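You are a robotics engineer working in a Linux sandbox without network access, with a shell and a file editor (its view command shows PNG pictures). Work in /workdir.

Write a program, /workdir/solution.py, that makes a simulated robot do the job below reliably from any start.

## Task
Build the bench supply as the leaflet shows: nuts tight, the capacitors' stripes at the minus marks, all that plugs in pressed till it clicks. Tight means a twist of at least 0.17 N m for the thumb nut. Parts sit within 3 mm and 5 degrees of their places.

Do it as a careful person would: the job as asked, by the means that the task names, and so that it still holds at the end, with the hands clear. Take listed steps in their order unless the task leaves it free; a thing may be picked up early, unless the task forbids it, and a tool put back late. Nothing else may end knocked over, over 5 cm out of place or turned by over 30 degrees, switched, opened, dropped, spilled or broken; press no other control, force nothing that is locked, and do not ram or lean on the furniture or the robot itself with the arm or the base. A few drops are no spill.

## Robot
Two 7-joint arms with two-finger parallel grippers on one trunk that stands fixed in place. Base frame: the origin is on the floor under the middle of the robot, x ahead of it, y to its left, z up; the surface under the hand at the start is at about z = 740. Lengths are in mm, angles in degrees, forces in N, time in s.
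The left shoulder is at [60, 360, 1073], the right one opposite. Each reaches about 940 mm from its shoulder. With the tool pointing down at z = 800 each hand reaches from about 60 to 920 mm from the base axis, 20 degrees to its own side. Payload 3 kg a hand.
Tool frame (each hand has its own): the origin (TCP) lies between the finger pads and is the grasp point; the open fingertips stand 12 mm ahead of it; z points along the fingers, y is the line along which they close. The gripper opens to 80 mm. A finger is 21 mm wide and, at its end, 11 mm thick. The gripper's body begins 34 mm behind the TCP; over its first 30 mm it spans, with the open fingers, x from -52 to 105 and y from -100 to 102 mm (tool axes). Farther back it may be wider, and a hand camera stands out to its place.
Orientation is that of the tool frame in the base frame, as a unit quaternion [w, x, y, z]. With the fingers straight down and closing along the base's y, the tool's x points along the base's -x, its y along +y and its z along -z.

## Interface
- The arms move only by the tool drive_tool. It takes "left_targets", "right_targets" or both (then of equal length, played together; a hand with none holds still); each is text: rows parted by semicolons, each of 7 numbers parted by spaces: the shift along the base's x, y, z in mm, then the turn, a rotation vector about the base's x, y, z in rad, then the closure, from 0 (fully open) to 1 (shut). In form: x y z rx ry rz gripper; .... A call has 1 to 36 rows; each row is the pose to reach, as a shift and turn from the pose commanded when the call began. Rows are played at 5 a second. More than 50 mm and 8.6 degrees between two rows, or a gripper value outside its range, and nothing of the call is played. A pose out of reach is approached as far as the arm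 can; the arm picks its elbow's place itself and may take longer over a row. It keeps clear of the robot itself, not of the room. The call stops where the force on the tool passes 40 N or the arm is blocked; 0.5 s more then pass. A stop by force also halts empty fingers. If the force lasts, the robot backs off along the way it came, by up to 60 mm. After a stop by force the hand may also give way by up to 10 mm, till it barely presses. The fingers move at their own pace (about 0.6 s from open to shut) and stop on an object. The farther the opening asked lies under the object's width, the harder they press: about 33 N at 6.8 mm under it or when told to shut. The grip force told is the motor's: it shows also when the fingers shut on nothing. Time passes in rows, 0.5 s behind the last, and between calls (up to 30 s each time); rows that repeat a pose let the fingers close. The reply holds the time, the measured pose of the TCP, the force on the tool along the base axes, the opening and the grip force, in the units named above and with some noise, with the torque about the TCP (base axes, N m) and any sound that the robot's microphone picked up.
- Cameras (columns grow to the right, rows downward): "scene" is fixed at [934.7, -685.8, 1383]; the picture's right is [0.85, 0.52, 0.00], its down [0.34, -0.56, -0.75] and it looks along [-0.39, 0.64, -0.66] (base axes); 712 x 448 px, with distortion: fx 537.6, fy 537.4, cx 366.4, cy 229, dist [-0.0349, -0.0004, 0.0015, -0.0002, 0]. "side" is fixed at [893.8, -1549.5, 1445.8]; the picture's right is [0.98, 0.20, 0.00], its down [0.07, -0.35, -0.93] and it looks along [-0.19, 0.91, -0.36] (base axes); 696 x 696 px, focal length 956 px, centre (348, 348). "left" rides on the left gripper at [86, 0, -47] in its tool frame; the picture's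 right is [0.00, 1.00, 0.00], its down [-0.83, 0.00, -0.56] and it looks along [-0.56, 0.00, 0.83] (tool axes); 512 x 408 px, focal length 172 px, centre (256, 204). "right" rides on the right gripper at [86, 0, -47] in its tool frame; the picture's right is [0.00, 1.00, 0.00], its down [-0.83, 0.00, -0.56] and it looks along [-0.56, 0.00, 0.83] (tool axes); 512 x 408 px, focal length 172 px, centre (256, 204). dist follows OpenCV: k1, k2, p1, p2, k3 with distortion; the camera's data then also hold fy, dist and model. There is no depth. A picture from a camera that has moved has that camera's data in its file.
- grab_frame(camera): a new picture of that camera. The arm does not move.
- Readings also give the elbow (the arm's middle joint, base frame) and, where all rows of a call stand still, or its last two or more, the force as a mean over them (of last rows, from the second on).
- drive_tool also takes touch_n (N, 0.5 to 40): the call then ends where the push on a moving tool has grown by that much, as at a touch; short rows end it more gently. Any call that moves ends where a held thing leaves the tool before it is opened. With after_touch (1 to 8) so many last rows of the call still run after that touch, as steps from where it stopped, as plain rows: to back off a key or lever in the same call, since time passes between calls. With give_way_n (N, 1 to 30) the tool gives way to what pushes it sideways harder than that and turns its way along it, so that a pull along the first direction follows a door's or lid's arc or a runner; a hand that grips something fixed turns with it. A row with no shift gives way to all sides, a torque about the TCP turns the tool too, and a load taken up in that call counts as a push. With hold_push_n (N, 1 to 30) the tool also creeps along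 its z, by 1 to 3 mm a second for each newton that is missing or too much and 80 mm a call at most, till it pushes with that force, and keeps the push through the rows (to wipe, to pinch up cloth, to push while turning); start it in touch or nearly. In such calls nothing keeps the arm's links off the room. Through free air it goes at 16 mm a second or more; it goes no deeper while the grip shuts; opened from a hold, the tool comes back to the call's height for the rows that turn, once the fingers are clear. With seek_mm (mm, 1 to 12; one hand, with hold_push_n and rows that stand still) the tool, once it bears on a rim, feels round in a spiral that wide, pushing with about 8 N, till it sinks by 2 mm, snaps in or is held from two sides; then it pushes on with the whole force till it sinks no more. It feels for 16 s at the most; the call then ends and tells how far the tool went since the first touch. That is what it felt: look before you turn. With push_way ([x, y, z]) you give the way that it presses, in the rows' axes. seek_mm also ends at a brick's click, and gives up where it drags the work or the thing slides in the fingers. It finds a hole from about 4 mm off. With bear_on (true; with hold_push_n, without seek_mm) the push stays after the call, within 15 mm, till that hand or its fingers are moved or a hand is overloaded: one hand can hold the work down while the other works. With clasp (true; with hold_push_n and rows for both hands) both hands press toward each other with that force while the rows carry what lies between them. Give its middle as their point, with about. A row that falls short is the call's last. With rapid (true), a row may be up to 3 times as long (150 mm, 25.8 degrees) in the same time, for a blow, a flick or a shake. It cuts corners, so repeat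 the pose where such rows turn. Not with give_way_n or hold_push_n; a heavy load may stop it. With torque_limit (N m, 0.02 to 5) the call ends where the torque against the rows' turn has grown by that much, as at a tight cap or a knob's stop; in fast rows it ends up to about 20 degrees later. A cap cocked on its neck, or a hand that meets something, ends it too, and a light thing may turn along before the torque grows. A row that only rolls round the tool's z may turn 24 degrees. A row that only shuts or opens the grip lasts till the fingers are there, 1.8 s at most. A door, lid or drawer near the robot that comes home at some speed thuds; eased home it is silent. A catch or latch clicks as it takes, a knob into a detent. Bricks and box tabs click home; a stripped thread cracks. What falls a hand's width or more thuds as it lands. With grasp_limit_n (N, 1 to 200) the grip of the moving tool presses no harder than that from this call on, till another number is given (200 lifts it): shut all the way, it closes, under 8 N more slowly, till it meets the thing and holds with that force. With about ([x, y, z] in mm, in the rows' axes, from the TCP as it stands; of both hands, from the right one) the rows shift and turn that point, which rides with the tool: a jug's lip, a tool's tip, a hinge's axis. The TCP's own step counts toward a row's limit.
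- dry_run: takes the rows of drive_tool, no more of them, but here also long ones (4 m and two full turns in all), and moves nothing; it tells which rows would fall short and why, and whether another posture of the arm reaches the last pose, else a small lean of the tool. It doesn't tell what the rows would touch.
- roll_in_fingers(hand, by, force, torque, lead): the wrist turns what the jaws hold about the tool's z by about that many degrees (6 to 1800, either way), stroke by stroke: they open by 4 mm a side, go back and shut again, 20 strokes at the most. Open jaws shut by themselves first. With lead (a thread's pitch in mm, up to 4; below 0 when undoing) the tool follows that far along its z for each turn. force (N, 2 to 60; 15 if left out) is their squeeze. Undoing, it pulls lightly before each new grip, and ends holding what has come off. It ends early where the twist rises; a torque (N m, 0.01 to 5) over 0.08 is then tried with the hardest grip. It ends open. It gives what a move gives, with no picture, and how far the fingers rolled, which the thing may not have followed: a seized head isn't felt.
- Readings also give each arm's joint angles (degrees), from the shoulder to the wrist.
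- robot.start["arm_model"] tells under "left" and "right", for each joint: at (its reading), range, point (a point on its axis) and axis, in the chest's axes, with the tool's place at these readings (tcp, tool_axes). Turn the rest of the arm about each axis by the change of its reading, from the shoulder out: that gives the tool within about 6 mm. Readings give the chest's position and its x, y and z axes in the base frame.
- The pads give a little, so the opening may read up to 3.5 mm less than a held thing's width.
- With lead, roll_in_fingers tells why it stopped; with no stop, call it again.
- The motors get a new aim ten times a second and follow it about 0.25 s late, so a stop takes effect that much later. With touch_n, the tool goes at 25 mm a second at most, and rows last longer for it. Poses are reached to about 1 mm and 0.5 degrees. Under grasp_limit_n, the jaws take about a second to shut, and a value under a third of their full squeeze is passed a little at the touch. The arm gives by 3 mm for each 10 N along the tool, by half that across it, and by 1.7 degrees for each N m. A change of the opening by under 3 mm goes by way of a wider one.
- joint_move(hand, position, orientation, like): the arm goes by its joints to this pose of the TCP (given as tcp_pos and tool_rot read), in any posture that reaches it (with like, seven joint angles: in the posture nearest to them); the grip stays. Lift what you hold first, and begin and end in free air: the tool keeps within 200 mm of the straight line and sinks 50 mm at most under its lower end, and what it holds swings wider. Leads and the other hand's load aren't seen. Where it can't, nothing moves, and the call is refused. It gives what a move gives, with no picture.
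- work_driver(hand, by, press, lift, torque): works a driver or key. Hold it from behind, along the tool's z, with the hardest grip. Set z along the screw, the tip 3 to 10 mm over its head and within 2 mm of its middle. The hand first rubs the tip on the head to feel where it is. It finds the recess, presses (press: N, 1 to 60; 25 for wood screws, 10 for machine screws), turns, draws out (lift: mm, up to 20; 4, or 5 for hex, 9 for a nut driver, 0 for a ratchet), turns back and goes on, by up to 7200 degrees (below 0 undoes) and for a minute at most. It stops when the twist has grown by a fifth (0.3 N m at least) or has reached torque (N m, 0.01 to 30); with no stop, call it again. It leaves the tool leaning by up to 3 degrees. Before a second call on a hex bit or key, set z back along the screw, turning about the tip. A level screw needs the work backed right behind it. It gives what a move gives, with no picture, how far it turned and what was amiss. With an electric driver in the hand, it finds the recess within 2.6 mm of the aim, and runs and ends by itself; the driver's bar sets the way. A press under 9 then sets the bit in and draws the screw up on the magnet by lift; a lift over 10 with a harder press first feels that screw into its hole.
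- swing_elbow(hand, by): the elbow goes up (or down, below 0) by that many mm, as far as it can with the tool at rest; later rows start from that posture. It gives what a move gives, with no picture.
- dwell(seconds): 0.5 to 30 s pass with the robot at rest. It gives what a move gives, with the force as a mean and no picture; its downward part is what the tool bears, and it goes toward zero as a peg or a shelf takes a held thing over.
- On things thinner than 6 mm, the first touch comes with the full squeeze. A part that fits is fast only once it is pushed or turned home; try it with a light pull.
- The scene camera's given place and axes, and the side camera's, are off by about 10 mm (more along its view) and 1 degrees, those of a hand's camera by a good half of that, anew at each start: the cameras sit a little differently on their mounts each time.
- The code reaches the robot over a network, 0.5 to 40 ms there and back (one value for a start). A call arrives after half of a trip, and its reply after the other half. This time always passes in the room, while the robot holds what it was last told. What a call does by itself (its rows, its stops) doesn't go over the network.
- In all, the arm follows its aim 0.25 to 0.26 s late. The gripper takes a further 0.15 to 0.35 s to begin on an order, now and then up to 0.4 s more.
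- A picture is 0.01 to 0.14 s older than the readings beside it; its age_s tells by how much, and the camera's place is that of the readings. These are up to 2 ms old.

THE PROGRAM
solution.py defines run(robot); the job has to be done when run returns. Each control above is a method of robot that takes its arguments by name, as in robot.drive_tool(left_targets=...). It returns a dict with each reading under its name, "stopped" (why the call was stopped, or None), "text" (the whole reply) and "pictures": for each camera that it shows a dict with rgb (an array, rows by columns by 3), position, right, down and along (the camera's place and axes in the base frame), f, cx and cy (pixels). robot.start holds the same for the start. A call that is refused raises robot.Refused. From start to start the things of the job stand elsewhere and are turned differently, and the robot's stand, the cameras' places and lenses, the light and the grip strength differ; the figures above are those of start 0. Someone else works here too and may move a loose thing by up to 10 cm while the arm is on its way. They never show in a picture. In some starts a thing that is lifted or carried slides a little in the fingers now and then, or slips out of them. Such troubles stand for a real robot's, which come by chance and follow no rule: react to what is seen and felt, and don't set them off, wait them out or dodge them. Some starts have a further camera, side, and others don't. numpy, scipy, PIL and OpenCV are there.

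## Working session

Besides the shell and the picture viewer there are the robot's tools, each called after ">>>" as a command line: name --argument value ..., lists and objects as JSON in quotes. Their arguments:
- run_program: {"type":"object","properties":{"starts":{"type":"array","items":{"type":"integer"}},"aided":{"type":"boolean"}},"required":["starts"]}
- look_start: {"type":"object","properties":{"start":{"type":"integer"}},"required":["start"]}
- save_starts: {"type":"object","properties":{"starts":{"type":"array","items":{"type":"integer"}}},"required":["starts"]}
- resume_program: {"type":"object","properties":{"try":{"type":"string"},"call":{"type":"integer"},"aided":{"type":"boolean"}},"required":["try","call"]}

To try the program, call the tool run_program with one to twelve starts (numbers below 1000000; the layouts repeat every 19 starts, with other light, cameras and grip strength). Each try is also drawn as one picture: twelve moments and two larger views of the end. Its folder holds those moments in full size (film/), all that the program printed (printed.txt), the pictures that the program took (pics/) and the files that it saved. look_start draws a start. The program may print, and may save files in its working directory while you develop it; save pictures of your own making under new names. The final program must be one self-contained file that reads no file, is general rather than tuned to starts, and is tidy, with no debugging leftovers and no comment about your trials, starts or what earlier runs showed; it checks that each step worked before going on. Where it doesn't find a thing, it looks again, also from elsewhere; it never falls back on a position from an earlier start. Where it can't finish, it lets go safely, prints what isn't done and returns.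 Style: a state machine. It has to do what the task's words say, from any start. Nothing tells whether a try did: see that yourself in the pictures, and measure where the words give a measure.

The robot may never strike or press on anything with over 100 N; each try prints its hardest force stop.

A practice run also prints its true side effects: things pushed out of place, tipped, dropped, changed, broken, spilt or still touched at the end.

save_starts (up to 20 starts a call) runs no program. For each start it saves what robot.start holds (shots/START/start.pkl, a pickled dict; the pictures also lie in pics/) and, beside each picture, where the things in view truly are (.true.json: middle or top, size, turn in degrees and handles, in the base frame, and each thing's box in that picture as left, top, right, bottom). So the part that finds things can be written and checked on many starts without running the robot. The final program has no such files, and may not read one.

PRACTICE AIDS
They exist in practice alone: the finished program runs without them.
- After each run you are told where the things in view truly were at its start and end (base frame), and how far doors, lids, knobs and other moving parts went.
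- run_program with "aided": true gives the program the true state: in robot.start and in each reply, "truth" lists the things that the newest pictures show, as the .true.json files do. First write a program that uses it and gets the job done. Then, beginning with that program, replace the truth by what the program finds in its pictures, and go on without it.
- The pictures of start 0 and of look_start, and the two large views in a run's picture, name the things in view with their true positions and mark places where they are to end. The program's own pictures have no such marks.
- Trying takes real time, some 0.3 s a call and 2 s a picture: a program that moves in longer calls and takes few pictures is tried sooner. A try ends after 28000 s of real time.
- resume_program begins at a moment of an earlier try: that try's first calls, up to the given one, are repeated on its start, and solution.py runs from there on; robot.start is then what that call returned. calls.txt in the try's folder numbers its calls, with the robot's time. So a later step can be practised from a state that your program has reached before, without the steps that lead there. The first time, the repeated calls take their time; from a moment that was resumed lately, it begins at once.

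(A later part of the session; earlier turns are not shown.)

```bash
cd /workdir; grep -n "the force on the tool passed" runs/037_start231/log.txt | cut -c1-400; grep -n "^!! " runs/037_start231/log.txt | head -20 | cut -c1-200; cat dev/x42.py
```

```text
849:   #448 t=997 drive r n=33 last=[-132.8, 206.5, -15.2]  -> 452.3 56.6 64.8 F[3.2, -2.9, 3.8] M[0.09, 0.0, -0.18] op 21.0 g 44 heard: pop / stops so far: 1, the hardest at 64 N / stopped in row 25 (right hand): the force on the tool passed its limit at 64 N (the readings are from after the stop); the commanded pose is now the measured one
856:   #450 t=1000 drive r n=13 last=[-41.6, 50.7, -37.1]  -> 454.3 59.3 64.2 F[1.7, -1.0, 3.2] M[0.03, 0.02, -0.03] op 21.0 g 44 stops so far: 2, the hardest at 64 N / stopped in row 3 (right hand): the force on the tool passed its limit at 52 N (the readings are from after the stop); the commanded pose is now the measured one
1171:   #678 t=1634 drive l n=8 last=[26.3, 42.1, -78.0]  -> 523.1 93.7 52.3 F[1.3, -0.2, 0.3] M[0.01, 0.02, -0.04] op 79.3 g 0 stops so far: 3, the hardest at 64 N / stopped in row 8 (left hand): the force on the tool passed its limit at 40 N (the readings are from after the stop); the commanded pose is now the measured one
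287:!! DROP thumb nut row 7 at [530. -29. 823.]
399:!! OK thumb nut 159 s setbacks 2
453:!! DROP capacitor row 2 at [ 665. -221.  790.]
617:!! OK capacitor 232 s setbacks 3
675:!! DROP relay row 5 at [ 599. -132.  807.]
786:!! OK relay 145 s setbacks 2
801:!! DROP rectifier row 7 at [ 555. -119.  832.]
850:!! TROUBLE carry Trouble('the arm was stopped on its way')
857:!! TROUBLE carry Trouble('the arm was stopped on its way')
944:!! FAIL relay lost 278 s
976:!! TROUBLE drag Trouble('the rectifier could not be taken as it lay')
1002:!! DROP rectifier row 9 at [470.  42. 794.]
1055:!! TROUBLE pick Trouble('something is in the way to the rectifier')
1128:!! TROUBLE pick Trouble('something is in the way to the rectifier')
1163:!! TROUBLE pick Trouble('something is in the way to the rectifier')
1200:!! TROUBLE pick Trouble('something is in the way to the rectifier')
1254:!! TROUBLE drag Trouble('the rectifier could not be taken as it lay')
1256:!! FAIL rectifier time 559 s
1271:!! DROP fuse carrier row 8 at [612. -52. 828.]
1307:!! TROUBLE drag Trouble('the fuse carrier could not be taken as it lay')
# practice only: takes the pinch for every other dropped part, to try it out
_direct,_round=Planner.direct,Planner.roundabout
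def _forced(P):
    j=_job[0]
    return _st.get('did') and _st['n']==len(j.todo) and j.setbacks==1 and j.located is P.thing and len(j.todo)%2==int(j.robot.start['left_tcp_pos'][0])%2 and not upright(P.thing.pose)
Planner.direct=lambda P:iter(()) if _forced(P) else _direct(P)
Planner.roundabout=lambda P:[] if _forced(P) else _round(P)
```

```bash
cd /workdir; cat src/h_plan.py
```

```text
# ---------------------------------------------------------------- the leaflet's steps

class Fixing(Enum):
    REST = "stands loose on the bench"
    RACK = "stands in its rack"
    STACK = "slides into its place"
    SCREW = "is screwed down a stud"
    PLUG = "is pressed in till it clicks"
    CLIP = "is let go just short of its seat and pushed home"


@dataclass(eq=False)
class Step:
    """A part's seat on its base, how far above the seat it begins to enter, and what holds it there."""
    number: int
    kind: Kind
    base: Kind
    seat: np.ndarray
    entry: float
    fixing: Fixing

    @property
    def any_turn(self):
        return self.kind.period == 0 and self.kind is not CAPACITOR

    @property
    def thread(self):
        """How far above its seat the part stops when it is set down."""
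        return 6.0 if self.fixing is Fixing.SCREW else 0.0

    @property
    def clicks(self):
        return self.fixing in (Fixing.PLUG, Fixing.CLIP)

    @property
    def detour(self):
        return self.fixing in (Fixing.REST, Fixing.RACK)


def leaflet_steps():
    return [
        *[Step(2, SPACER, CHASSIS, shift(*at, 9), 33, Fixing.STACK) for at in SHORT_STUDS],
        Step(2, RING, CHASSIS, shift(*TALL_STUD, 10), 59, Fixing.STACK),
        Step(3, BOARD, CHASSIS, shift(-37, -43, 23), 19, Fixing.STACK),
        Step(3, DISC, CHASSIS, shift(*TALL_STUD, 40), 29, Fixing.STACK),
        *[Step(4, NUT, CHASSIS, shift(*at, 25), 17, Fixing.SCREW) for at in SHORT_STUDS],
        Step(4, NUT, CHASSIS, shift(*TALL_STUD, 52), 17, Fixing.SCREW),
        *[Step(5, CAPACITOR, BOARD, shift(x, 0, 10), 7, Fixing.PLUG) for x in SOCKETS[1:3]],
        Step(6, RELAY, BOARD, shift(SOCKETS[3], 0, 10), 7, Fixing.PLUG),
        Step(6, RECTIFIER, BOARD, shift(SOCKETS[0], 0, 10), 7, Fixing.PLUG),
        Step(7, FUSE, CHASSIS, shift(*FUSE_HOLDER, 43), 27, Fixing.PLUG),
        Step(7, SINK, CHASSIS, shift(*SINK_SEAT, 17), 7, Fixing.PLUG),
        Step(7, FAN, CHASSIS, shift(*FAN_SLOT, 9), 13, Fixing.STACK),
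        Step(8, PANEL, CHASSIS, shift(101, 0, 9), 8, Fixing.PLUG),
        Step(9, METER, PANEL, shift(*WINDOW, 27), 16, Fixing.CLIP),
        Step(10, RED_KNOB, PANEL, shift(*SHAFTS[0], 46), 11, Fixing.CLIP),
        Step(10, BLUE_KNOB, PANEL, shift(*SHAFTS[1], 46), 11, Fixing.CLIP),
    ]


# ---------------------------------------------------------------- taking hold

@dataclass
class Grasp:
    """The tool's pose on a part that it holds, the part's width there, and what speaks against it.

    With a skew the hand comes at that angle to the part, which turns as the fingers shut.
    With a flip the part is taken to be that other way up, which makes no difference to it.
    The fingers may shut farther than the width by the slack.
    """
    pose: np.ndarray
    width: float
    cost: float
    skew: float = 0.0
    tumbled: bool = False
    flip: np.ndarray = field(default_factory=shift)
    slack: float = 4.0

    @property
    def approach(self):
        return self.flip @ placed(*self.pose[:3, 3], self.skew) @ shift(*-self.pose[:3, 3]) @ self.pose

    @property
    def span(self):
        return self.width + 41 * abs(math.sin(math.radians(self.skew)))


ROUND, ACROSS, ALONG = range(0, 360, 10), (0, 180), (90, -90)
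STEEP, FLAT = (0, -10, 10, -17, 17, -24, 24, -31, -38, -45), (-38, -43, -48, -54)


def from_above(tip, width, yaws=ROUND, at=(0, 0), leans=STEEP, cost=0.0, skew=0.0):
    """Grasps of a standing part, with the fingertips reaching down to the height tip."""
    return [Grasp(shift(*at, tip + tip_depth(lean)) @ pointing_down(yaw, lean), width, cost + 0.006 * abs(lean), skew)
            for lean in leans for yaw in yaws]


KNOB_GRASPS = from_above(3, 20.2) + from_above(8, 20.2, cost=0.1) + [
    replace(grasp, pose=grasp.pose @ shift(z=-5))
    for grasp in from_above(3, 20.2, range(0, 360, 5), leans=FLAT, cost=0.12)]
GRASPS = {
    SPACER: from_above(3, 14) + from_above(7, 14, cost=0.15),
    RING: from_above(19.5, 58.4, leans=(0,)),
    DISC: from_above(3.8, 17.4),
    BOARD: from_above(3.5, 20, ALONG, (-78, -25), (0, 10, -10)),
    NUT: from_above(4.5, 24) + from_above(9.5, 24, cost=0.2),
    CAPACITOR: from_above(15, 21.8) + from_above(24, 21.8, cost=0.1),
    RELAY: from_above(5, 25.6, ACROSS),
    RECTIFIER: from_above(3, 21.4, ACROSS),
    SINK: from_above(24, 49.8, ACROSS),
    FUSE: from_above(2.5, 16.4),
    FAN: from_above(24, 12, ALONG) + from_above(24, 41, ACROSS) + from_above(29, 41, ACROSS, leans=FLAT, cost=0.05)
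    + [grasp for yaw in ALONG for skew in (0, -12, 12, -24, 24)
       for grasp in from_above(27, 12, (yaw,), (0, yaw / 10), FLAT, 0.1, skew)],
    PANEL: from_above(36, 56.4, ALONG, (0, -10)) + from_above(46.5, 44, ACROSS, (0, -28.2), cost=0.05)
    + from_above(34, 19, ACROSS, (0, 60.6), cost=0.5),
    METER: [grasp for tip, cost in ((18.5, 0), (22, 0.15)) for width, yaws in ((42.7, ALONG), (37, ACROSS))
            for grasp in from_above(tip, width, yaws, cost=cost)],
    RED_KNOB: KNOB_GRASPS,
    BLUE_KNOB: KNOB_GRASPS,
}
# By which of its solids a tumbled part may be taken, if not by its body alone.
HANDLES = {PANEL: (0, 2)}
PUSH_SPOTS = {PANEL: [(*SHAFTS[0], 56), (27, -28, 42.8), (-27, -28, 42.8)]}
BENCH_LEANS = (0, -15, 15, -30, 25, -39, 31, -46, 36, -53)


def hand_depth(lean):
    """How high the TCP has to stay above the bench at this lean."""
    return max(tip_depth(lean) + 1.5, 8 - carry(pointing_down(0, lean), HAND_CORNERS)[:, 2].min())


def upright_grid(xs, zs):
    return np.array([(x, 0, z) for x in xs for z in zs])


def tumbled_grasps(kind, body, pose):
    """Grasps across one solid of a part that is not upright; turning the hand about its y then rights the part."""
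    full_bite, fall = min(2 + 0.25 * kind.span, 10), math.degrees(math.atan2(pose[2, 1], pose[2, 0]))
    for yaw, length, width in body.sections(fall):
        frame = placed(*body.at, 0, yaw)
        x, y, z = (pose @ frame)[2, :3]
        if abs(y) > 0.37 or width > 66:
            continue
        tilt, skin, half = math.degrees(math.atan2(x, z)), carry(inverse(frame), kind.skin), length / 2
        face = upright_grid(np.linspace(-half, half, 1 + int(length / 4)), np.linspace(body.low, body.high, 12))
        places = upright_grid(np.arange(-half - 20, half + 20, 1.5), np.arange(body.low - 20, body.high + 20, 1.5))
        beside = skin[np.abs(np.abs(skin[:, 1]) - width / 2 - 5) < 4]

        def spare_height(tilt, lean):
            up = turn("y", tilt)[:3, 2]
            return places @ up - (skin @ up).min() - hand_depth(lean)

        def overlap(points, axes, back):
            across, _, deep = np.moveaxis((points @ axes)[None] - (places @ axes)[:, None], -1, 0)
            return np.min([10.5 - np.abs(across), 12 - deep, deep + back], axis=0).max(1, initial=-np.inf)

        for pick_lean in BENCH_LEANS:
            lean = wrap(pick_lean - tilt)
            end_lean, axes = np.clip(lean, -46, 31), pointing_down(0, lean)[:3, :3]
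            bite = overlap(face, axes, 8).clip(None, full_bite)
            spare = spare_height(tilt, pick_lean), spare_height(end_lean - lean, end_lean)
            worth = bite + 0.3 * spare[1].clip(None, 0) + 0.05 * np.minimum(*spare).clip(0, 6)
            worth[(spare[0] < 0) | (bite < 3) | (overlap(beside, axes, 40) > -2)
                  | (places @ axes[:, 2] > (skin @ axes[:, 2]).min() + 26)] = -np.inf
            for best in {np.where(spare[0] >= least, worth, -np.inf).argmax() for least in (0, 3.5, 8)}:
                if worth[best] > 0:
                    cost = 0.003 * abs(pick_lean) + 0.5 * abs(y) + 0.5 * (1 - bite[best] / full_bite)
                    yield Grasp(frame @ shift(*places[best]) @ pointing_down(0, lean), width, cost, tumbled=True)


def grasps_for(kind, pose):
    flips = [flip for flip in kind.flips if not upright(pose) and tilt_of(pose @ flip) < tilt_of(pose) + 20]
    tumbled = [replace(grasp, flip=flip) for flip in flips for index in HANDLES.get(kind, (0,))
               for grasp in tumbled_grasps(kind, kind.solids[index], pose @ flip)]
    return (GRASPS[kind] if tilt_of(pose) < 25 else []) + tumbled


def pinches(kind, pose):
    """Grasps from above at any yaw, good only for bringing a part into the open as it lies."""
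    skin, middle = carry(pose, kind.skin), carry(pose, kind.balance)
    for yaw, lean in itertools.product(range(0, 360, 10), (0, 15, -15, -30, -45)):
        tool = shift(*middle) @ pointing_down(yaw, lean)
        x, y, z = carry(inverse(tool), skin).T
        least = max(-24 - z.min(), (skin[:, 2].min() + hand_depth(lean) - middle[2]) / math.cos(math.radians(lean)), 0)
        for back in (least, 8) if least < 6 else (least,) if least < 10 else ():
            met = y[(np.abs(x) < 12) & (z < 13 - back)]
            if len(met) and np.ptp(met) < 66:
                place = inverse(pose) @ tool @ shift(0, (met.min() + met.max()) / 2, -back)
                cost = 0.003 * abs(lean) + 0.02 * back + 0.01 * np.ptp(met)
                yield Grasp(place, np.ptp(met), cost, slack=max(np.ptp(met) - 3, 4))


def tipped(kind, pose, axis):
    """The pose on the bench that a part tips into about this axis when it is let go; in doubt, the worse one."""
    points, angles = carry(pose, kind.skin), np.radians(np.arange(-120, 121, 3))
    middle = carry(pose, kind.balance)
    ups = np.outer(np.cos(angles), UP) + np.outer(np.sin(angles), np.cross(UP, axis))
    heights, ends = ((middle - points) @ ups.T).max(0), []
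    for i in (38, 42):
        while 0 < i < 80 and heights[i] > heights[i - 1:i + 2].min():
            i += heights[i - 1:i + 2].argmin() - 1
        ends.append(shift(*middle[:2], TABLE + heights[i]) @ spin(angles[i] * axis) @ shift(*-middle) @ pose)
    return levelled(kind, max(ends, key=tilt_of))


# ---------------------------------------------------------------- planning

DETOUR_COST = 0.25


@dataclass
class Hold:
    """A pose of the hand on a part: how comfortable it is, up to 1, and how wide the fingers can open."""
    stance: np.ndarray
    ease: float
    opening: float


@dataclass
class Plan:
    """One way to carry a part to the seat of a step."""
    score: float
    step: Step
    arm: Arm
    thing: Thing
    grasp: Grasp
    pick: Hold
    end: Hold
    failures: int = 0

    @property
    def approach(self):
        return self.thing.pose @ self.grasp.approach


def best_first(entries):
    """Yields plans, the best first. An entry is a score and a plan, or the most to hope for and more entries."""
    queue, order = [], itertools.count()
    while True:
        for score, entry in entries:
            heapq.heappush(queue, (-score, next(order), entry))
        if not queue:
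            return
        entries = heapq.heappop(queue)[2]
        if isinstance(entries, Plan):
            yield entries
            entries = ()


class Planner:
    """Finds ways to bring one thing to the seat of a step, or to a place from which that is easier."""

    def __init__(self, bench, arms, thing, step):
        self.bench, self.arms, self.thing, self.kind, self.step = bench, arms, thing, thing.kind, step
        self.obstacles, self.holds = bench.obstacles(thing), {}

    def hold(self, arm, tool, width):
        """The hand at this pose round something so wide; None if it is out of reach or would touch anything."""
        key = arm.side, width, tuple(tool.round(2).ravel())
        if key not in self.holds:
            reach, options = arm.comfort(tool), []
            for play in (6, 4, 2.5) if reach > 0 else ():
                room = self.bench.room(arm, tool, width + 2 * play, self.obstacles, 10.0)
                if room > 1:
                    options.append((min(reach, (room - 1) / 7) - 0.04 * (6 - play), width + 2 * play))
                if not -3 < room < 8:
                    break
            self.holds[key] = Hold(arm.stance(tool), *max(options)) if options else None
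        return self.holds[key]

    def entries(self, pose, ends, grasps=grasps_for):
        """Entries for best_first with the thing at this pose. For a grasp, ends gives costs and groups of steps."""
        for grasp, arm in itertools.product(grasps(self.kind, pose), self.arms):
            cost = grasp.cost + 0.03 * (arm is not self.arms[0])
            yield 1 - cost, self.take(arm, grasp, pose, cost, ends)

    def take(self, arm, grasp, pose, cost, ends):
        pick = self.hold(arm, pose @ grasp.approach, grasp.span)
        for more, steps in ends(grasp) if pick else ():
            yield pick.ease - cost - more, self.bring(arm, grasp, pick, cost + more, steps)

    def bring(self, arm, grasp, pick, cost, steps):
        for step in steps:
            end = self.hold(arm, raised(self.bench.seat(step), step.thread) @ grasp.pose, grasp.width)
            if end:
                effort = steps_for(pick.stance - arm.stance(arm.pose), 40) + steps_for(end.stance - pick.stance, 40)
                score = min(pick.ease, end.ease) + 0.1 * (pick.ease + end.ease - 2) - cost - 0.002 * effort
                yield score, Plan(score, step, arm, self.thing, grasp, pick, end)

    def in_seat(self, grasp):
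        """The step with each turn that the part may have. Only parts with pins go in with the hand lying flat."""
        lean, step = heading_of(grasp.pose)[1], self.step
        if -60 < lean < 45 and not (grasp.tumbled and abs(lean) > 25 and not self.kind.pins):
            yaws = range(0, 360, 20) if step.any_turn else (0,)
            yield 0, (replace(step, seat=step.seat @ turn("z", yaw)) for yaw in yaws)

    def aside(self, grasp):
        """The steps that put the part into a hole of its rack, or on a free spot as upright as may be."""
        kind, own_lean = self.kind, heading_of(grasp.pose)[1]
        rise = max(tip_depth(own_lean) + 2 - grasp.pose[2, 3], 0)
        if -60 < own_lean < 45 and rise < kind.pins - 4:
            yaws = range(0, 360, 20) if self.step.any_turn else (0, 180)
            steps = self.detours(self.free_holes, yaws, shift(z=rise), Fixing.RACK, kind.pins - rise)
            yield 0.003 * abs(own_lean), steps
        for lean in (own_lean, *(BENCH_LEANS if grasp.tumbled and abs(own_lean) > 25 else ())):
            if -60 < lean < 40:
                pose = pointing_down(0, lean) @ inverse(grasp.pose)
                height = max(-carry(pose, kind.skin)[:, 2].min(), hand_depth(lean))
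                pose = shift(*-carry(pose, kind.middle)[:2], height) @ pose
                after = raised(tipped(kind, pose, np.array([0, 1, 0])), -TABLE)
                fall = carry(pose, kind.middle)[2] - carry(after, kind.middle)[2]
                cost = 0.003 * abs(lean) + 0.03 * abs(fall) + tilt_of(after) / 60
                if not (kind.pins and upright(after)):
                    yield cost, self.detours(self.free_spots, range(0, 360, 30), pose, Fixing.REST, 0)

    def as_it_lies(self, _):
        """The steps that put the part on a free spot, the same way up as it is."""
        x, y, _ = carry(self.thing.pose, self.kind.middle)
        pose = shift(-x, -y, -self.thing.skin()[:, 2].min()) @ self.thing.pose
        yield 0, self.detours(self.free_spots, range(0, 360, 30), pose, Fixing.REST, 0)

    def detours(self, places, yaws, pose, fixing, entry):
        back = inverse(self.bench.chassis.pose)
        for place, yaw in itertools.product(places, yaws):
            yield Step(self.step.number, self.kind, CHASSIS, back @ place @ turn("z", yaw) @ pose, entry, fixing)

    @cached_property
    def free_spots(self):
        return [shift(*spot) for spot in self.bench.free_spots(self.thing)]

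    @cached_property
    def free_holes(self):
        return [hole.pose for hole in self.bench.holes if hole.kind is self.kind
                and all(distance(hole.pose, thing.pose) > 8 for thing in self.bench.others(self.thing))]

    def direct(self):
        return self.entries(self.thing.pose, self.in_seat)

    def onward(self, grasp):
        yield from self.in_seat(grasp)
        if grasp.tumbled:
            yield from ((cost + DETOUR_COST, steps) for cost, steps in self.aside(grasp))

    def roundabout(self):
        return self.by_outlook(self.entries(self.thing.pose, self.aside))

    def rescue(self):
        return self.by_outlook(self.entries(self.thing.pose, self.as_it_lies, pinches))

    def by_outlook(self, entries):
        """Plans that first put the thing aside, the best first, judged also by how it can go on from there."""
        found = {}
        for plan in itertools.islice(best_first(entries), 300):
            after = self.bench.seat(plan.step)
            if plan.step.fixing is Fixing.REST:
                after = tipped(self.kind, after, (after @ plan.grasp.pose)[:3, 1])
            key = round(tilt_of(after) / 30), round(plan.end.stance[3] / 60), plan.arm.side
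            if key not in found and len(found) < 10:
                following = next(best_first(self.entries(after, self.onward)), None)
                score = min(plan.score + tilt_of(after) / 60, following.score if following else -5)
                found[key] = replace(plan, score=score + 0.05 * plan.score - DETOUR_COST)
        return sorted(found.values(), key=lambda plan: -plan.score)

    def put_down(self, arm, grasp):
        """The best plan to put aside the thing that is in the hand, or None."""
        pick = Hold(arm.stance(arm.pose), 1, arm.opening)
        return next(best_first((1 - cost, self.bring(arm, grasp, pick, cost, steps))
                               for cost, steps in self.aside(grasp)), None)

    def fingertips(self, spots, way=(0, 0, 0)):
        """An arm and its pose with the shut fingertips on one of the spots, free to go this way from there; or None."""
        for spot, lean, arm in itertools.product(spots, (0, -17, -31, -45), self.arms):
            options = []
            for tool in (shift(*spot) @ grasp.pose for grasp in from_above(0, 0, leans=(lean,))):
                first = self.hold(arm, tool, 0)
                if first and first.ease > -0.1 and self.hold(arm, shift(*way) @ tool, 0):
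                    options.append((first.ease - angle(tool, arm.pose) / 360, tool))
            if options:
                return arm, max(options, key=lambda option: option[0])[1]
        return None

    def push(self):
        """An arm and its pose for pushing the thing home, or None."""
        top = max(self.kind.solids, key=lambda solid: solid.high)
        return self.fingertips(carry(self.thing.pose, PUSH_SPOTS.get(self.kind, [(*top.at, top.high)])))

    def drag(self):
        """An arm, its pose on top of the thing and the way by which to drag that into the open; or None."""
        skin = self.thing.skin()
        walls = KDTree(self.obstacles[self.obstacles[:, 2] > skin[:, 2].min() + 4][:, :2])
        others = [other for other in self.bench.others(self.thing) if other.gap(skin).min() < 45]

        def gap(way):
            return min([other.gap(skin + way + 2 * UP).min() for other in others], default=0)

        def gain(way):
            reach = max(arm.spare_reach(shift(*skin.mean(0) + way) @ pointing_down(-45)) for arm in self.arms)
            return (min(walls.query((skin + way)[:, :2])[0].min(), 25) + 0.6 * min(reach, 40)
                    + 0.4 * min(self.bench.before_leaflet(skin + way), 80) - 0.1 * np.linalg.norm(way))

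        ways = [turn("z", yaw)[:3, 0] * length for yaw in range(0, 360, 15) for length in (20, 40, 70)]
        ways = [way for way in ways if self.bench.inside(skin.mean(0) + way) > min(self.bench.inside(skin.mean(0)), 0)
                and min(gap(share * way) for share in np.linspace(0.1, 1, 7)) > min(gap(0 * way), 0) - 1.5]
        top = skin[skin[:, 2] > skin[:, 2].max() - 1.5]
        for way in sorted(ways, key=gain, reverse=True)[:6]:
            middle, ahead = top.mean(0), way / np.linalg.norm(way)
            found = self.fingertips([middle, middle + ahead * max(((top - middle) @ ahead).max() - 3, 7)], way)
            if found:
                return *found, way
        return None


def viewpoints(bench, arm, target, height):
    """The poses from which this hand can look at the target from about this height, in the order of their yaws."""
    obstacles, tools = bench.obstacles(), []
    for yaw in range(0, 360, 20):
        options = (shift(*target + rise * UP) @ pointing_down(yaw, lean) @ shift(-30, 0, -height)
                   for rise in (0, 25, 50) for lean in (0, -20, 20, -35))
        tools += itertools.islice((tool for tool in options if arm.comfort(tool) > 0.5
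                                   and bench.room(arm, tool, 80.0, obstacles, 15.0) > 14), 1)
    return sorted(tools, key=lambda tool: arm.stance(tool)[3])
```

```bash
cd /workdir; cat src/g_bench.py src/f_arm.py
```

```text
# ---------------------------------------------------------------- the bench

# What there is to find: the kind, how many, and how high above the bench they stand.
STOCK = ((BOARD, 1, 12), (PANEL, 1, 0), (RING, 1, 0), (DISC, 1, 0), (SINK, 1, 32), (RELAY, 1, 32),
         (FUSE, 1, 32), (CAPACITOR, 2, 11), (RECTIFIER, 1, 11), (METER, 1, 0), (NUT, 3, 0), (SPACER, 2, 0),
         (FAN, 1, 0), (RED_KNOB, 1, 0), (BLUE_KNOB, 1, 0), (HIGH_RACK, 1, 0), (LOW_RACK, 1, 0), (TEST_RIG, 1, 0))
SURE = 0.5

# The rest of the hand in the tool frame: its middle, the camera and the wrist, and a bulge on either side.
HAND_BULK = (Box((24, 24), -40, -29.5), Box((56, 50), -90, -48, (60, 0)), Box((17, 50), -90, -53, (96.5, 0)),
             Box((110, 110), -260, -100))
BULGES = {side: (Ball(59.5, (0, y, -82.5)), Ball(55, (0, -y, -85))) for side, y in (("left", -55), ("right", 55))}
WRIST, STRAYS = Cylinder(58, -58, 132), (-33, 0, 33)
HAND_SKIN = np.vstack([solid.skin(14.0) for solid in HAND_BODY + HAND_BULK + BULGES["left"][:1] + BULGES["right"][:1]])
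WRIST_SKIN = WRIST.skin(30.0)
HAND_CORNERS = HAND_SKIN[ConvexHull(HAND_SKIN).vertices]
CELL = 4.0
CELLS = np.stack(np.meshgrid(np.arange(0, 1400, CELL), np.arange(-900, 900, CELL), indexing="ij"), -1)


def cells_of(points):
    return tuple(np.rint((points[:, :2] - CELLS[0, 0]) / CELL).astype(int).clip(0, np.array(CELLS.shape[:2]) - 1).T)


def best_chassis(area, freedom=None):
    return surest([fit(CHASSIS, pose, area.views, freedom=freedom) for pose in area.candidates(CHASSIS, 0, 3)])


def find_chassis(views):
    """The rough pose of the chassis, from single views that need not be exact."""
    for view in views:
        pose, share = best_chassis(Area([view], shift(550, 0, TABLE), (400, 600), 4.0), (20, 20, 20, 3, 3, 20))
        if share > 0.6:
            return placed(*pose[:2, 3], TABLE, yaw_of(pose))
    raise Trouble("the chassis is not to be seen")


def levelled(kind, pose):
    """The pose without a tilt that is too slight to be real."""
    if kind.span * math.radians(tilt_of(pose)) > 1.8:
        return pose
    x, y, z = carry(pose, kind.middle)
    if abs(z - kind.middle[2] - TABLE) < 2.5:
        z = TABLE + kind.middle[2]
    return placed(x, y, z, yaw_of(pose)) @ shift(*-kind.middle)


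class Bench:
    """What is known of the things on the bench."""

    def __init__(self, chassis):
        self.chassis, self.things, self.leaflet = chassis, [chassis], None
        self.last_seen, self.holes, self.outline = {}, [], None

    def all(self, kind):
        return [thing for thing in self.things if thing.kind is kind]

    def loose(self, kind):
        return [thing for thing in self.all(kind) if thing.base is None]

    def others(self, thing):
        return [other for other in self.things if other is not thing]

    def missing(self):
        return [kind for kind, count, _ in STOCK if kind not in FURNITURE and len(self.all(kind)) < count]

    def seat(self, step):
        return self.all(step.base)[0].pose @ step.seat

    def move(self, thing, pose):
        """Notes a new pose of the thing, and of all that is built on it."""
        for rider in self.things:
            if rider.base is thing:
                self.move(rider, pose @ inverse(thing.pose) @ rider.pose)
        thing.pose = pose

    def follow_chassis(self, view):
        """Notes where the view shows the chassis, sought round about if need be; tells whether it shows well."""
        chassis = self.chassis
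        pose, share = fit(CHASSIS, chassis.pose, [view], self.others(chassis))
        if share < 0.6:
            for guess in Area([view], pose, (250, 200), 2.6).candidates(CHASSIS, 0, 4):
                self.move(chassis, guess)
                guess, better = fit(CHASSIS, guess, [view], self.others(chassis))
                if better > max(share + 0.15, 0.55):
                    pose, share = guess, better
        self.move(chassis, pose)
        return share > 0.48

    def lose(self, thing):
        self.things.remove(thing)
        self.last_seen[thing.kind] = thing.pose

    def last_pose(self, kind):
        return self.last_seen.get(kind, self.chassis.pose)

    def take_stock(self, views):
        """Searches the views for all the parts. The bench is taken to reach as far as they stand."""
        areas = [Area(views, self.chassis.pose @ shift(60, 50), (470, 230), step) for step in (1.3, 2.6)]
        for kind, count, rest in STOCK:
            for pose, sureness in search(kind, rest, areas[kind.radius > 50], self.things):
                if len(self.all(kind)) < count and all(distance(pose, thing.pose) > 12 for thing in self.all(kind)):
                    if sureness > (0.25 if kind in FURNITURE else SURE):
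                        self.things.append(Thing(kind, pose))
                    else:
                        self.last_seen.setdefault(kind, pose)
        self.things += [Thing(STAND, raised(board.pose, -12)) for board in self.all(BOARD)]
        self.outline = cv2.convexHull(self.obstacles()[:, :2].astype(np.float32))
        for thing in self.things[1:]:
            if not self.orient(thing, views, self.chassis.pose):
                self.lose(thing)

    def found(self, kind, pose, views):
        """Notes a missing part at this pose; returns it, or None if the views do not tell its turn."""
        thing = Thing(kind, levelled(kind, min((pose @ flip for flip in kind.flips), key=tilt_of)))
        if not self.orient(thing, views, self.last_pose(kind)):
            return None
        self.things.append(thing)
        return thing

    def orient(self, thing, views, like):
        """Settles the turn that the outline leaves open, if the views tell it. Parts in a rack lie along it.

        A part that is the same from both sides is taken to be turned more or less like the given pose.
        """
        kind, others = thing.kind, self.others(thing)
        racks = [rack for rack in others if rack.kind in FURNITURE and upright(thing.pose) and kind.pins
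                 and abs(rack.gap(thing.pose[None, :3, 3])[0]) < 2.5
                 and not (kind.period and abs(wrap(yaw_of(thing.pose) - yaw_of(rack.pose), 180)) > 10)]
        if racks:
            thing.pose = placed(*thing.pose[:2, 3], racks[0].skin()[:, 2].max(), yaw_of(racks[0].pose))
        if kind is CAPACITOR and racks:
            contrasts = [stripe_contrast(thing.pose @ turn("z", yaw), views, others) for yaw in (0, 180)]
            thing.pose = thing.pose @ turn("z", 180 * np.argmax(contrasts))
            if np.ptp(contrasts) < 0.15:
                return False
        elif kind is CAPACITOR:
            thing.pose = turned_by_stripe(thing, views, others)
        elif kind is METER:
            thing.pose = turned_by_dial(thing, views, others)
        elif kind.period == 180 and thing.pose[:3, 0] @ like[:3, 0] < 0:
            thing.pose = thing.pose @ turn("z", 180)
        if racks and all(distance(thing.pose, hole.pose) > 5 for hole in self.holes):
            self.holes.append(Thing(kind, thing.pose))
        return True

    def obstacles(self, without=None):
        return np.vstack([thing.skin() for thing in self.others(without)])

    def before_leaflet(self, points):
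        return ((points - self.leaflet[1]) @ self.leaflet[0]).min() if self.leaflet else math.inf

    def room(self, arm, tool, opening, obstacles, most):
        """How far the hand stays from the obstacles, the bench and the leaflet at this pose.

        What is lower than the fingertips does not count for the fingers.
        """
        corners = carry(tool, HAND_CORNERS)
        tips = carry(tool, [(x, y, 12) for x in (-10.5, 10.5) for y in (-opening / 2 - 11, opening / 2 + 11)])
        gaps = [most if tips[:, 2].min() > TABLE + 1 else -most, corners[:, 2].min() - TABLE - 4,
                self.before_leaflet(np.vstack([corners, tips]))]
        wrists = [arm.wrist(tool, stray) for stray in STRAYS]
        pieces = [(fingers(opening), tool, tips[:, 2].min() - 1, 90),
                  (HAND_BODY + HAND_BULK + BULGES[arm.side], tool, corners[:, 2].min() - most, 230),
                  *[((WRIST,), wrist, wrist[2, 3] - 145 - most, 170) for wrist in wrists]]
        for solids, pose, lowest, span in pieces:
            points = obstacles[obstacles[:, 2] > lowest]
            points = carry(inverse(pose), points[(np.abs(points[:, :2] - pose[:2, 3]) < span).all(1)])
            gaps += [solid.gap(points).min() for solid in solids if len(points) and min(gaps) > -3]
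        return float(min(gaps))

    def skyline(self, without):
        """For each of the CELLS, how high the things near it reach."""
        heights, points = np.full(CELLS.shape[:2], TABLE), self.obstacles(without)
        if self.leaflet:
            normal, point = self.leaflet
            heights = (point[2] - (CELLS - point[:2]) @ normal[:2] / normal[2]).clip(TABLE, TABLE + 300)
        np.maximum.at(heights, cells_of(points), points[:, 2])
        return cv2.dilate(heights, cv2.getStructuringElement(cv2.MORPH_ELLIPSE, (7, 7)))

    def route(self, arm, goal, thing=None, held=None):
        """The rows that take the hand over all that is on its way. With a thing in it, it goes low and slowly."""
        stride, margin = (25, 18) if thing else (40, 22)
        openings = [arm.opening] if thing else np.linspace(arm.opening, 80 * (1 - arm.closure), 4)
        body = np.vstack([HAND_SKIN, *[finger.skin(8.0) for opening in openings for finger in fingers(round(opening))]]
                         + ([carry(held, thing.kind.skin)] if thing else []))
        rows, skyline, needs = [arm.pose] + arm.line(arm.pose, goal, stride), self.skyline(thing), []
        for row in rows:
            points = np.vstack([carry(row, body)] + [carry(arm.wrist(row, stray), WRIST_SKIN) for stray in STRAYS])
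            rise = margin + (skyline[cells_of(points)] - points[:, 2]).max()
            needs.append(row[2, 3] + (rise if thing else max(rise, 0)))
        needs = np.r_[arm.pose[2, 3], maximum_filter1d(needs, 3), goal[2, 3]]
        heights = np.minimum(np.maximum.accumulate(needs), np.maximum.accumulate(needs[::-1])[::-1])
        marks = [arm.pose, *[raised(row, z - row[2, 3]) for row, z in zip(rows, heights[1:])], goal]
        return [between(start, end, share) for start, end in zip(marks, marks[1:])
                for share in np.linspace(0, 1, math.ceil(distance(start, end) / (1.2 * stride) + 0.001) + 1)[1:]]

    def inside(self, point):
        """How far the point is inside the outline of the bench."""
        return cv2.pointPolygonTest(self.outline, point[:2].tolist(), True)

    def places(self, spacing):
        """A grid of points on the bench, and how far inside its outline each is."""
        spots = itertools.product(range(-600, 700, spacing), range(-240, 400, spacing), [0])
        grid = carry(self.chassis.pose, list(spots))
        return grid, np.array([self.inside(point) for point in grid])

    def free_spots(self, without):
        """The places on the bench that have the most room around them."""
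        grid, inside = self.places(12)
        gaps = np.minimum(KDTree(self.obstacles(without)[:, :2]).query(grid[:, :2])[0], 1.5 * inside + 20)
        gaps = np.minimum(gaps, [self.before_leaflet(point) - 30 for point in grid])
        return grid[apart(grid, gaps, 80, 3)]

    def hiding_places(self, kind):
        """Where to look for a missing part: where it was last, then farther and farther from there."""
        first = np.r_[carry(self.last_pose(kind), kind.middle)[:2], TABLE]
        grid, inside = self.places(120)
        away = np.linalg.norm(grid - first, axis=1)
        return [first] + [grid[i] for i in np.argsort(away) if inside[i] > -45 and away[i] > 50]


# ---------------------------------------------------------------- an arm

CAMERA = np.array([86.0, 0.0, -47.0])
MOST_ROWS = 36
DOWN = [0, 0, -1]
# The joint angles of either arm at its home beside the bench, and when it is ready over the bench.
HOME_POSTURE, READY_POSTURE = [0, -48, 0, 163, 0, 65, 0], [32, 20, 0, 103, 0, 57, 0]


class Trouble(Exception):
    """Something did not go as it should."""


class Slip(Trouble):
    """The part is no longer in the hand."""


def tip_depth(lean):
    """How far the lowest corner of the fingertips is under the TCP."""
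    return 12 * math.cos(math.radians(lean)) + 10.5 * abs(math.sin(math.radians(lean)))


def closure_for(opening):
    return float(np.clip(1 - opening / 80, 0, 1))


def steps_for(way, stride, turning=8.0):
    return max(np.linalg.norm(way[:3]) / stride, np.linalg.norm(way[3:]) / turning)


def eased(steps):
    """The shares of a way of so many full steps at which the rows lie, slow at both ends."""
    count = math.ceil(steps) + 2 if steps > 2 else math.ceil(1.5 * steps + 0.01)
    speeds = np.minimum(np.minimum(np.arange(count), np.arange(count)[::-1]) + 1, 3)
    return np.cumsum(speeds) / speeds.sum()


class Arm:
    """One arm with its hand and camera. Every move is worked out from the measured pose.

    held is the pose, in the tool frame, of the part that it carries.
    """

    def __init__(self, robot, side, sounds):
        self.robot, self.side, self.sounds = robot, side, sounds
        self.outward = 1 if side == "left" else -1
        self.shoulder = np.array([60.0, 360.0 * self.outward, 1073.0])
        self.home = shift(350, 400 * self.outward, 1050) @ pointing_down(0)
        self.ready = shift(600, 20 * self.outward, 995) @ pointing_down(-32 * self.outward)
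        self.mount, self.bench_colour = np.eye(4), np.zeros(3)
        self.closure, self.held = 0.0, None
        self.read(robot.start)

    def read(self, reply):
        w, x, y, z = reply[self.side + "_tool_rot"]
        self.pose = shift(*reply[self.side + "_tcp_pos"])
        self.pose[:3, :3] = Rotation.from_quat([x, y, z, w]).as_matrix()
        self.opening = reply[self.side + "_opening"]
        self.force = np.array(reply[self.side + "_wrist_force"])
        self.text, self.stopped = reply.get("text", ""), reply.get("stopped")
        self.listen(reply)

    def listen(self, reply):
        self.sounds += re.findall(r"\b(snap|pop)\b", " ".join(re.findall("heard:.*", reply.get("text", ""))))
        return reply

    def to_wrist(self, pose):
        """The way from the shoulder to the wrist, with the tool at this pose."""
        return pose[:3, 3] - 207 * pose[:3, 2] - self.shoulder

    def wrist(self, pose, stray=0):
        """About where the wrist's cross joint is, which sits off the tool's axis; z is that joint's axis.

        As the arm puts its elbow, the joint may stray round the tool's axis by some degrees.
        """
        way = self.to_wrist(pose) @ pose[:3, :3]
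        middle = 45 * self.outward
        roll = middle + np.clip(wrap(math.degrees(math.atan2(way[1], -way[0])) - middle), -162, 162)
        return pose @ placed(0, 0, -207, stray - roll) @ shift(88) @ turn("x", -90)

    def spare_reach(self, pose):
        """How much farther the arm could stretch at this pose of the tool."""
        return 719 - float(np.linalg.norm(self.wrist(pose)[:3, 3] - self.shoulder))

    def within_reach(self, pose, spare):
        """The pose, drawn toward the shoulder till the arm has this much reach to spare."""
        way = self.to_wrist(pose)[:2]
        return shift(*way / np.linalg.norm(way) * min(self.spare_reach(pose) - spare, 0)) @ pose

    def spare_bend(self, pose):
        """How much farther the wrist could bend outward at this pose of the tool."""
        way = self.wrist(pose)[:3, 3] - self.shoulder
        length, level = np.linalg.norm(way), np.linalg.norm(way[:2])
        forearm = math.acos(min((length ** 2 + 47624) / (786 * length), 1)) - math.atan2(way[2], level)
        return math.degrees(math.atan2(-pose[2, 2], pose[:2, 2] @ way[:2] / level) - forearm) + 12

    def easy_yaw(self, pose):
        """The yaw at which the last joint is in the middle of its range, with the tool here."""
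        way = self.to_wrist(pose)
        return math.degrees(math.atan2(way[1], way[0])) - 45 * self.outward

    def spare_turn(self, pose):
        return 164 - abs(wrap(heading_of(pose)[0] - self.easy_yaw(pose)))

    def comfort(self, pose):
        """Up to 1: how far the joints are from their limits; below 0 the pose is out of reach."""
        return min(1.0, self.spare_reach(pose) / 25, (self.spare_turn(pose) + 15) / 30, self.spare_bend(pose) / 10)

    def stance(self, pose):
        """A pose as x, y, z, yaw, lean and bank, the yaw counted the way round that the last joint allows."""
        (yaw, lean, bank), easy = heading_of(pose), self.easy_yaw(pose)
        return np.array([*pose[:3, 3], easy + wrap(yaw - easy), lean, bank])

    def line(self, start, goal, stride=40.0, turning=8.0):
        """The rows from start to goal."""
        first, way = self.stance(start), self.stance(goal) - self.stance(start)
        shares = eased(max(steps_for(way, stride, turning), angle(start, goal) / turning))
        if np.abs(way[3:]).max() < 20:
            return [between(start, goal, share) for share in shares]
        spare = min(self.spare_reach(start), self.spare_reach(goal), 15)
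        return [self.within_reach(shift(*v[:3]) @ pointing_down(*v[3:]), spare)
                for v in first + shares[:-1, None] * way] + [goal]

    def rows(self, poses):
        rows, turned = [], np.zeros(3)
        for pose in poses:
            short = twist(self.pose, pose)
            long = short * (1 - 2 * np.pi / (np.linalg.norm(short) + 1e-9))
            turned = min(short, long, key=lambda way: np.linalg.norm(way - turned))
            rows.append([*(pose[:3, 3] - self.pose[:3, 3]), *turned, self.closure])
        return {self.side + "_targets": "; ".join(" ".join(f"{value:.4f}" for value in row) for row in rows)}

    def reaches(self, goals):
        """Whether the arm could go through the goals in straight lines."""
        legs = [self.line(*ends) for ends in zip([self.pose, *goals], goals)]
        poses = [row for leg in legs for row in leg[::-8][::-1]]
        try:
            return "fall short" not in self.listen(self.robot.dry_run(**self.rows(poses)))["text"]
        except self.robot.Refused:
            return False

    def drive(self, poses, **options):
        """Plays the poses as rows; tells whether they ran to their end."""
        for first in range(0, len(poses), MOST_ROWS):
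            self.read(self.robot.drive_tool(**self.rows(poses[first:first + MOST_ROWS]), **options))
            if self.held is not None and "left the tool" in self.text:
                raise Slip("the part has slipped out of the fingers")
            if self.stopped or "out of reach" in self.text:
                return False
        return True

    def glide(self, *goals, stride=40.0, **options):
        """Goes through the goals in straight lines; tells whether it got to the last."""
        rows = [row for ends in zip([self.pose, *goals], goals) for row in self.line(*ends, stride)]
        return self.drive(rows if options else rows + rows[-1:], **options)

    def swing(self, pose, posture):
        """Goes by its joints to a pose in free air, in the posture nearest to this one."""
        x, y, z, w = Rotation.from_matrix(pose[:3, :3]).as_quat().tolist()
        try:
            self.read(self.robot.joint_move(hand=self.side, position=pose[:3, 3].tolist(),
                                            orientation=[w, x, y, z], like=posture))
        except self.robot.Refused:
            self.glide(pose)
        if distance(self.pose, pose) > 20:
            raise Trouble("the arm was stopped on its way")

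    def press(self, force, depth):
        """Goes straight down till it presses with this force, by depth at most, and lets off again."""
        self.glide(raised(self.pose, -depth), stride=1.5, touch_n=force)

    def seek(self):
        """Feels round for the hole that the part in hand has just missed."""
        self.drive([self.pose] * 2, hold_push_n=10, push_way=DOWN, seek_mm=4)

    def set_opening(self, opening, **options):
        self.closure = closure_for(opening)
        self.drive([self.pose] * 2, **options)

    def view(self, reply):
        return View(reply["pictures"][self.side], self.pose, self.opening, self.mount, self.bench_colour)

    def look(self):
        return self.view(self.listen(self.robot.grab_frame(camera=self.side)))
```

```bash
cd /workdir; sed -n 801,860p runs/037_start231/log.txt | cut -c1-260; cat dev/x40.py dev/x41.py
```

```text
!! DROP rectifier row 7 at [ 555. -119.  832.]
>> recover rectifier
>> let_go rectifier
   #416 t=899 drive r n=2 last=[0.0, 0.0, 0.0]  -> 554.7 -118.2 107.5 F[-1.3, -0.7, -0.4] M[-0.03, -0.02, 0.0] op 33.6 g 0 
   #417 t=901 drive r n=6 last=[-0.0, -0.0, 10.0]  -> 556.1 -118.5 117.5 F[-0.4, 0.6, 0.1] M[-0.03, -0.03, 0.02] op 33.6 g 0 
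   #418 t=902 drive r n=3 last=[-0.0, -0.0, 30.0]  -> 555.3 -118.4 148.1 F[-0.2, 0.9, -0.1] M[0.02, -0.02, -0.01] op 33.6 g 0 
>> choose rectifier
>> locate rectifier
   #419 t=906 drive r n=13 last=[-28.2, -10.5, -54.4]  -> 527.7 -129.7 91.9 F[-0.6, 0.9, -0.6] M[-0.01, -0.01, 0.01] op 80.1 g 0 
   look w097_right
   #421 t=910 drive r n=18 last=[22.4, 40.6, 1.8]  -> 550.4 -88.4 94.9 F[-1.0, -0.3, 0.7] M[-0.04, -0.01, 0.01] op 80.1 g 0 
   look w098_right
   #423 t=914 drive r n=15 last=[33.1, -19.9, -26.2]  -> 583.5 -107.9 69.0 F[-0.2, 0.8, -0.2] M[-0.02, -0.03, 0.0] op 80.1 g 0 
   look w099_right
   #425 t=918 drive r n=18 last=[-23.0, -40.2, -0.3]  -> 559.9 -148.6 68.3 F[0.1, 0.1, 0.1] M[0.01, 0.01, 0.01] op 80.1 g 0 
   look w100_right
judge anyhow rectifier ['w097', 'w098', 'w099', 'w100'] [ 555. -119.  740.] 90 [478.4 -109.2 24.4 | yaw 149.5 tilt 82.8] [ 481. -107.  765.] 0.29 cpu 8
   #427 t=927 drive r n=6 last=[-54.5, -47.0, 0.4]  -> 504.5 -194.5 67.4 F[-0.1, -0.1, 0.8] M[0.01, 0.0, 0.0] op 80.1 g 0 
   look w101_right
   #429 t=931 drive r n=18 last=[0.1, 30.1, 7.4]  -> 505.9 -165.5 76.3 F[0.2, -0.5, -0.2] M[-0.01, 0.03, -0.02] op 80.1 g 0 
   look w102_right
   #431 t=935 drive r n=16 last=[-10.9, 29.0, -7.6]  -> 495.6 -137.8 69.9 F[-0.3, 0.5, -0.1] M[-0.02, 0.01, 0.01] op 80.1 g 0 
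   look w103_right
   #433 t=939 drive r n=18 last=[-23.6, -38.5, -1.2]  -> 471.6 -174.5 66.7 F[0.5, -0.2, 0.0] M[-0.02, 0.02, -0.03] op 80.1 g 0 
   look w104_right
judge anyhow rectifier ['w101', 'w102', 'w103', 'w104'] [ 500. -166.  740.] 90 [570.6 -103.3 44.3 | yaw 48.0 tilt 91.7] [ 573. -105.  784.] 0.39 cpu 8
   #435 t=950 drive r n=8 last=[73.7, 59.1, 36.2]  -> 545.6 -115.2 102.8 F[-0.6, -0.1, 0.3] M[0.0, 0.0, 0.04] op 80.1 g 0 
   look w105_right
   #437 t=954 drive r n=18 last=[22.6, 39.6, 0.1]  -> 567.4 -75.7 104.0 F[-0.6, 0.8, 0.8] M[-0.01, -0.02, 0.01] op 80.1 g 0 
   look w106_right
   #439 t=957 drive r n=15 last=[34.2, -19.1, -1.1]  -> 602.2 -95.1 102.3 F[0.2, -1.4, 0.8] M[0.0, -0.03, 0.01] op 80.1 g 0 
   look w107_right
   #441 t=962 drive r n=18 last=[-23.5, -39.6, 0.6]  -> 578.1 -135.8 102.8 F[0.6, -0.4, 0.3] M[-0.06, -0.04, 0.0] op 80.1 g 0 
   look w108_right
judge anyhow rectifier ['w105', 'w106', 'w107', 'w108'] [ 573. -105.  784.] 30 [548.7 -102.7 35.3 | yaw -26.1 tilt 80.9] [ 546. -100.  776.] 0.61 cpu 7
judge located rectifier [548.7 -102.7 35.3 | yaw -26.1 tilt 80.9]
>> choose rectifier
   #442 dry_run {} every row is in reach
   #442 dry_run {} every row is in reach
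plan rectifier PINCH right score -0.53 ease 0.29/1.00 w 28 skew 0 z 8 lean 0->0 bank 0 yaw -50->160 open 40/40 cost 0.44 [548.7 -102.7 35.3 | yaw -26.1 tilt 80.9] cpu 14
>> pick rectifier
   #443 t=986 drive r n=9 last=[-34.2, 37.8, -13.4]  -> 544.8 -97.0 90.0 F[-0.1, -0.5, -0.2] M[0.0, 0.01, 0.0] op 40.1 g 0 
   #444 t=988 drive r n=8 last=[-0.9, -1.0, -41.6] {'touch_n': 5} -> 543.9 -98.0 48.6 F[0.2, 0.3, 0.2] M[-0.03, 0.0, 0.01] op 40.1 g 0 
   #445 t=989 drive r n=3 last=[-0.0, 0.0, -4.2] {'touch_n': 5} -> 544.1 -98.1 45.0 F[0.1, 1.1, -0.1] M[0.02, -0.04, 0.04] op 40.1 g 0 
   #446 t=990 drive r n=2 last=[0.0, 0.0, 0.0] {'grasp_limit_n': 200} -> 542.0 -99.5 44.1 F[-5.4, -5.3, 1.7] M[-0.13, 0.03, 0.79] op 24.1 g 44 
   #447 t=992 drive r n=3 last=[0.0, 0.0, 8.0] {'touch_n': 15} -> 541.6 -99.0 48.4 F[-1.7, -4.1, -4.2] M[-0.15, -0.03, 0.89] op 23.5 g 44 
      err [248.8 -65.   27.2] [142.1 -47.   24. ]
>> carry rectifier
   #448 t=997 drive r n=33 last=[-132.8, 206.5, -15.2]  -> 452.3 56.6 64.8 F[3.2, -2.9, 3.8] M[0.09, 0.0, -0.18] op 21.0 g 44 heard: pop / stops so far: 1, the hardest at 64 N / stopped in row 25 (right hand): the force on the tool passed its limit at 64 N (th
!! TROUBLE carry Trouble('the arm was stopped on its way')
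>> recover rectifier
   #449 t=999 drive r n=5 last=[0.0, 0.0, 8.0] {'touch_n': 15} -> 450.4 56.8 70.3 F[0.4, 0.3, 0.4] M[0.01, -0.01, 0.0] op 21.0 g 44 stops so far: 1, the hardest at 64 N
      err [64.5 -4.6 49.1] [-48.7  15.7  -7. ]
plan rectifier PINCH right score -0.53 ease 0.29/1.00 w 28 skew 0 z 8 lean 0->0 bank 0 yaw -50->160 open 40/40 cost 0.44 [548.7 -102.7 35.3 | yaw -26.1 tilt 80.9] cpu 0
>> carry rectifier
   #450 t=1000 drive r n=13 last=[-41.6, 50.7, -37.1]  -> 454.3 59.3 64.2 F[1.7, -1.0, 3.2] M[0.03, 0.02, -0.03] op 21.0 g 44 stops so far: 2, the hardest at 64 N / stopped in row 3 (right hand): the force on the tool passed its limit at 52 N (the readings are
!! TROUBLE carry Trouble('the arm was stopped on its way')
>> recover rectifier
>> let_go rectifier
   #451 t=1001 drive r n=21 last=[0.0, 0.0, -54.2] {'touch_n': 4} -> 454.3 59.3 64.1 F[1.1, -1.1, 1.3] M[0.02, -0.08, -0.12] op 21.0 g 44 stops so far: 2, the hardest at 64 N / stopped in row 3 (right hand): the force on the tool changed by as much as was aske
# practice only: lets parts fall in mid-carry to exercise the recovery; nuts are not tightened
CAP=globals().get('CAP2',4200)
DROP_P=globals().get('DROP_P',{RING:.0,BOARD:.0,PANEL:.5,SPACER:.5,DISC:.7})
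_st=dict(n=None,t0=0,dropped=False,noway=0,gone=[],rng=None)
_carry=Job.carry;_choose=Job.choose;_finish=Job.finish
def carry2(j):
    s=_st;step=j.plan.step;arm=j.arm
    if s['rng'] is None: s['rng']=np.random.default_rng(int(abs(j.robot.start['left_tcp_pos'][0]*10)+j.arms[0].mount[0,3]*1000+50000))
    rng=s['rng']
    if s['n']!=len(j.todo): s.update(n=len(j.todo),dropped=rng.random()>DROP_P.get(step.kind,1),noway=0,t0=j.robot.t,did=False)
    if not s['dropped']:
        s['dropped']=s['did']=True;s['t0']=j.robot.t
        rows=j.bench.route(arm,raised(j.goal(),step.entry+20),j.plan.thing,arm.held)
        k=int(min(rng.integers(2,11),len(rows)-2));rows=rows[:k+4]
        kw=arm.rows(rows);key=next(iter(kw));R=kw[key].split('; ')
        R=R[:k]+[' '.join(r.split()[:6]+['%.3f'%closure_for(j.plan.grasp.width+14)]) for r in R[k:]]
        arm.read(j.robot.drive_tool(**{key:'; '.join(R)}));arm.closure=closure_for(j.plan.grasp.width+14)
        log('!! DROP',step.kind.name,'row',k,'at',(arm.pose@arm.held)[:3,3].round())
        raise Slip('test drop')
    return _carry(j)
def skip(j,why):
    s=_st;step=j.todo[0];log('!! FAIL',step.kind.name,why,'%.0f s'%(j.robot.t-s['t0']))
    if step.kind in(SPACER,BOARD,PANEL,RING): return _finish(j)
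    j.todo.pop(0);b=j.bench
    if not b.missing():
        t=j.located if j.located in b.things else b.loose(step.kind)[0];t.base=b.chassis
    else: b.things.append(Thing(step.kind,b.last_pose(step.kind) if why!='lost' else shift(-500,0,0),b.chassis))
    j.located,j.blocked,j.setbacks=None,[],0;j.sounds.clear();s.update(n=None,t0=j.robot.t,noway=0)
    return State.CHOOSE
def choose2(j):
    s=_st
    if j.todo and s['n']==len(j.todo) and s.get('did'):
        if j.robot.t-s['t0']>520: return skip(j,'time')
        if s['noway']>=NOWAY: return skip(j,'noway')
        if j.setbacks>MOST_SETBACKS: return skip(j,'setbacks')
    try: return _choose(j)
    except Trouble as e:
        s['noway']+='no way' in str(e);raise
NOWAY=globals().get('NOWAY',1)
_locate=Job.locate
def locate2(j):
    r=_locate(j)
    return skip(j,'lost') if r is State.FINISH else r
_tick=Job.tick_off
def tick2(j,t):
    if _st.get('did') and _st['n']==len(j.todo): log('!! OK',t.kind.name,'%.0f s'%(j.robot.t-_st['t0']),'setbacks',j.setbacks)
    return _tick(j,t)
def fasten2(j):
    j.arm.held=None;return State.RELEASE
Job.carry=carry2;Job.choose=choose2;Job.locate=locate2;Job.tick_off=tick2;Job.fasten=fasten2
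PLACES=4
import builtins
def print(*a,**k):
    if 'file' in k: builtins.print(*a,**k)
PLACES=4
import builtins
def print(*a,**k):
    if 'file' in k: builtins.print(*a,**k)
DROP_P={RING:.0,BOARD:.0,PANEL:.8,SPACER:.0,DISC:.3,NUT:.15,RELAY:.3,CAPACITOR:.6,SINK:.5,FAN:.4,METER:.4}
```

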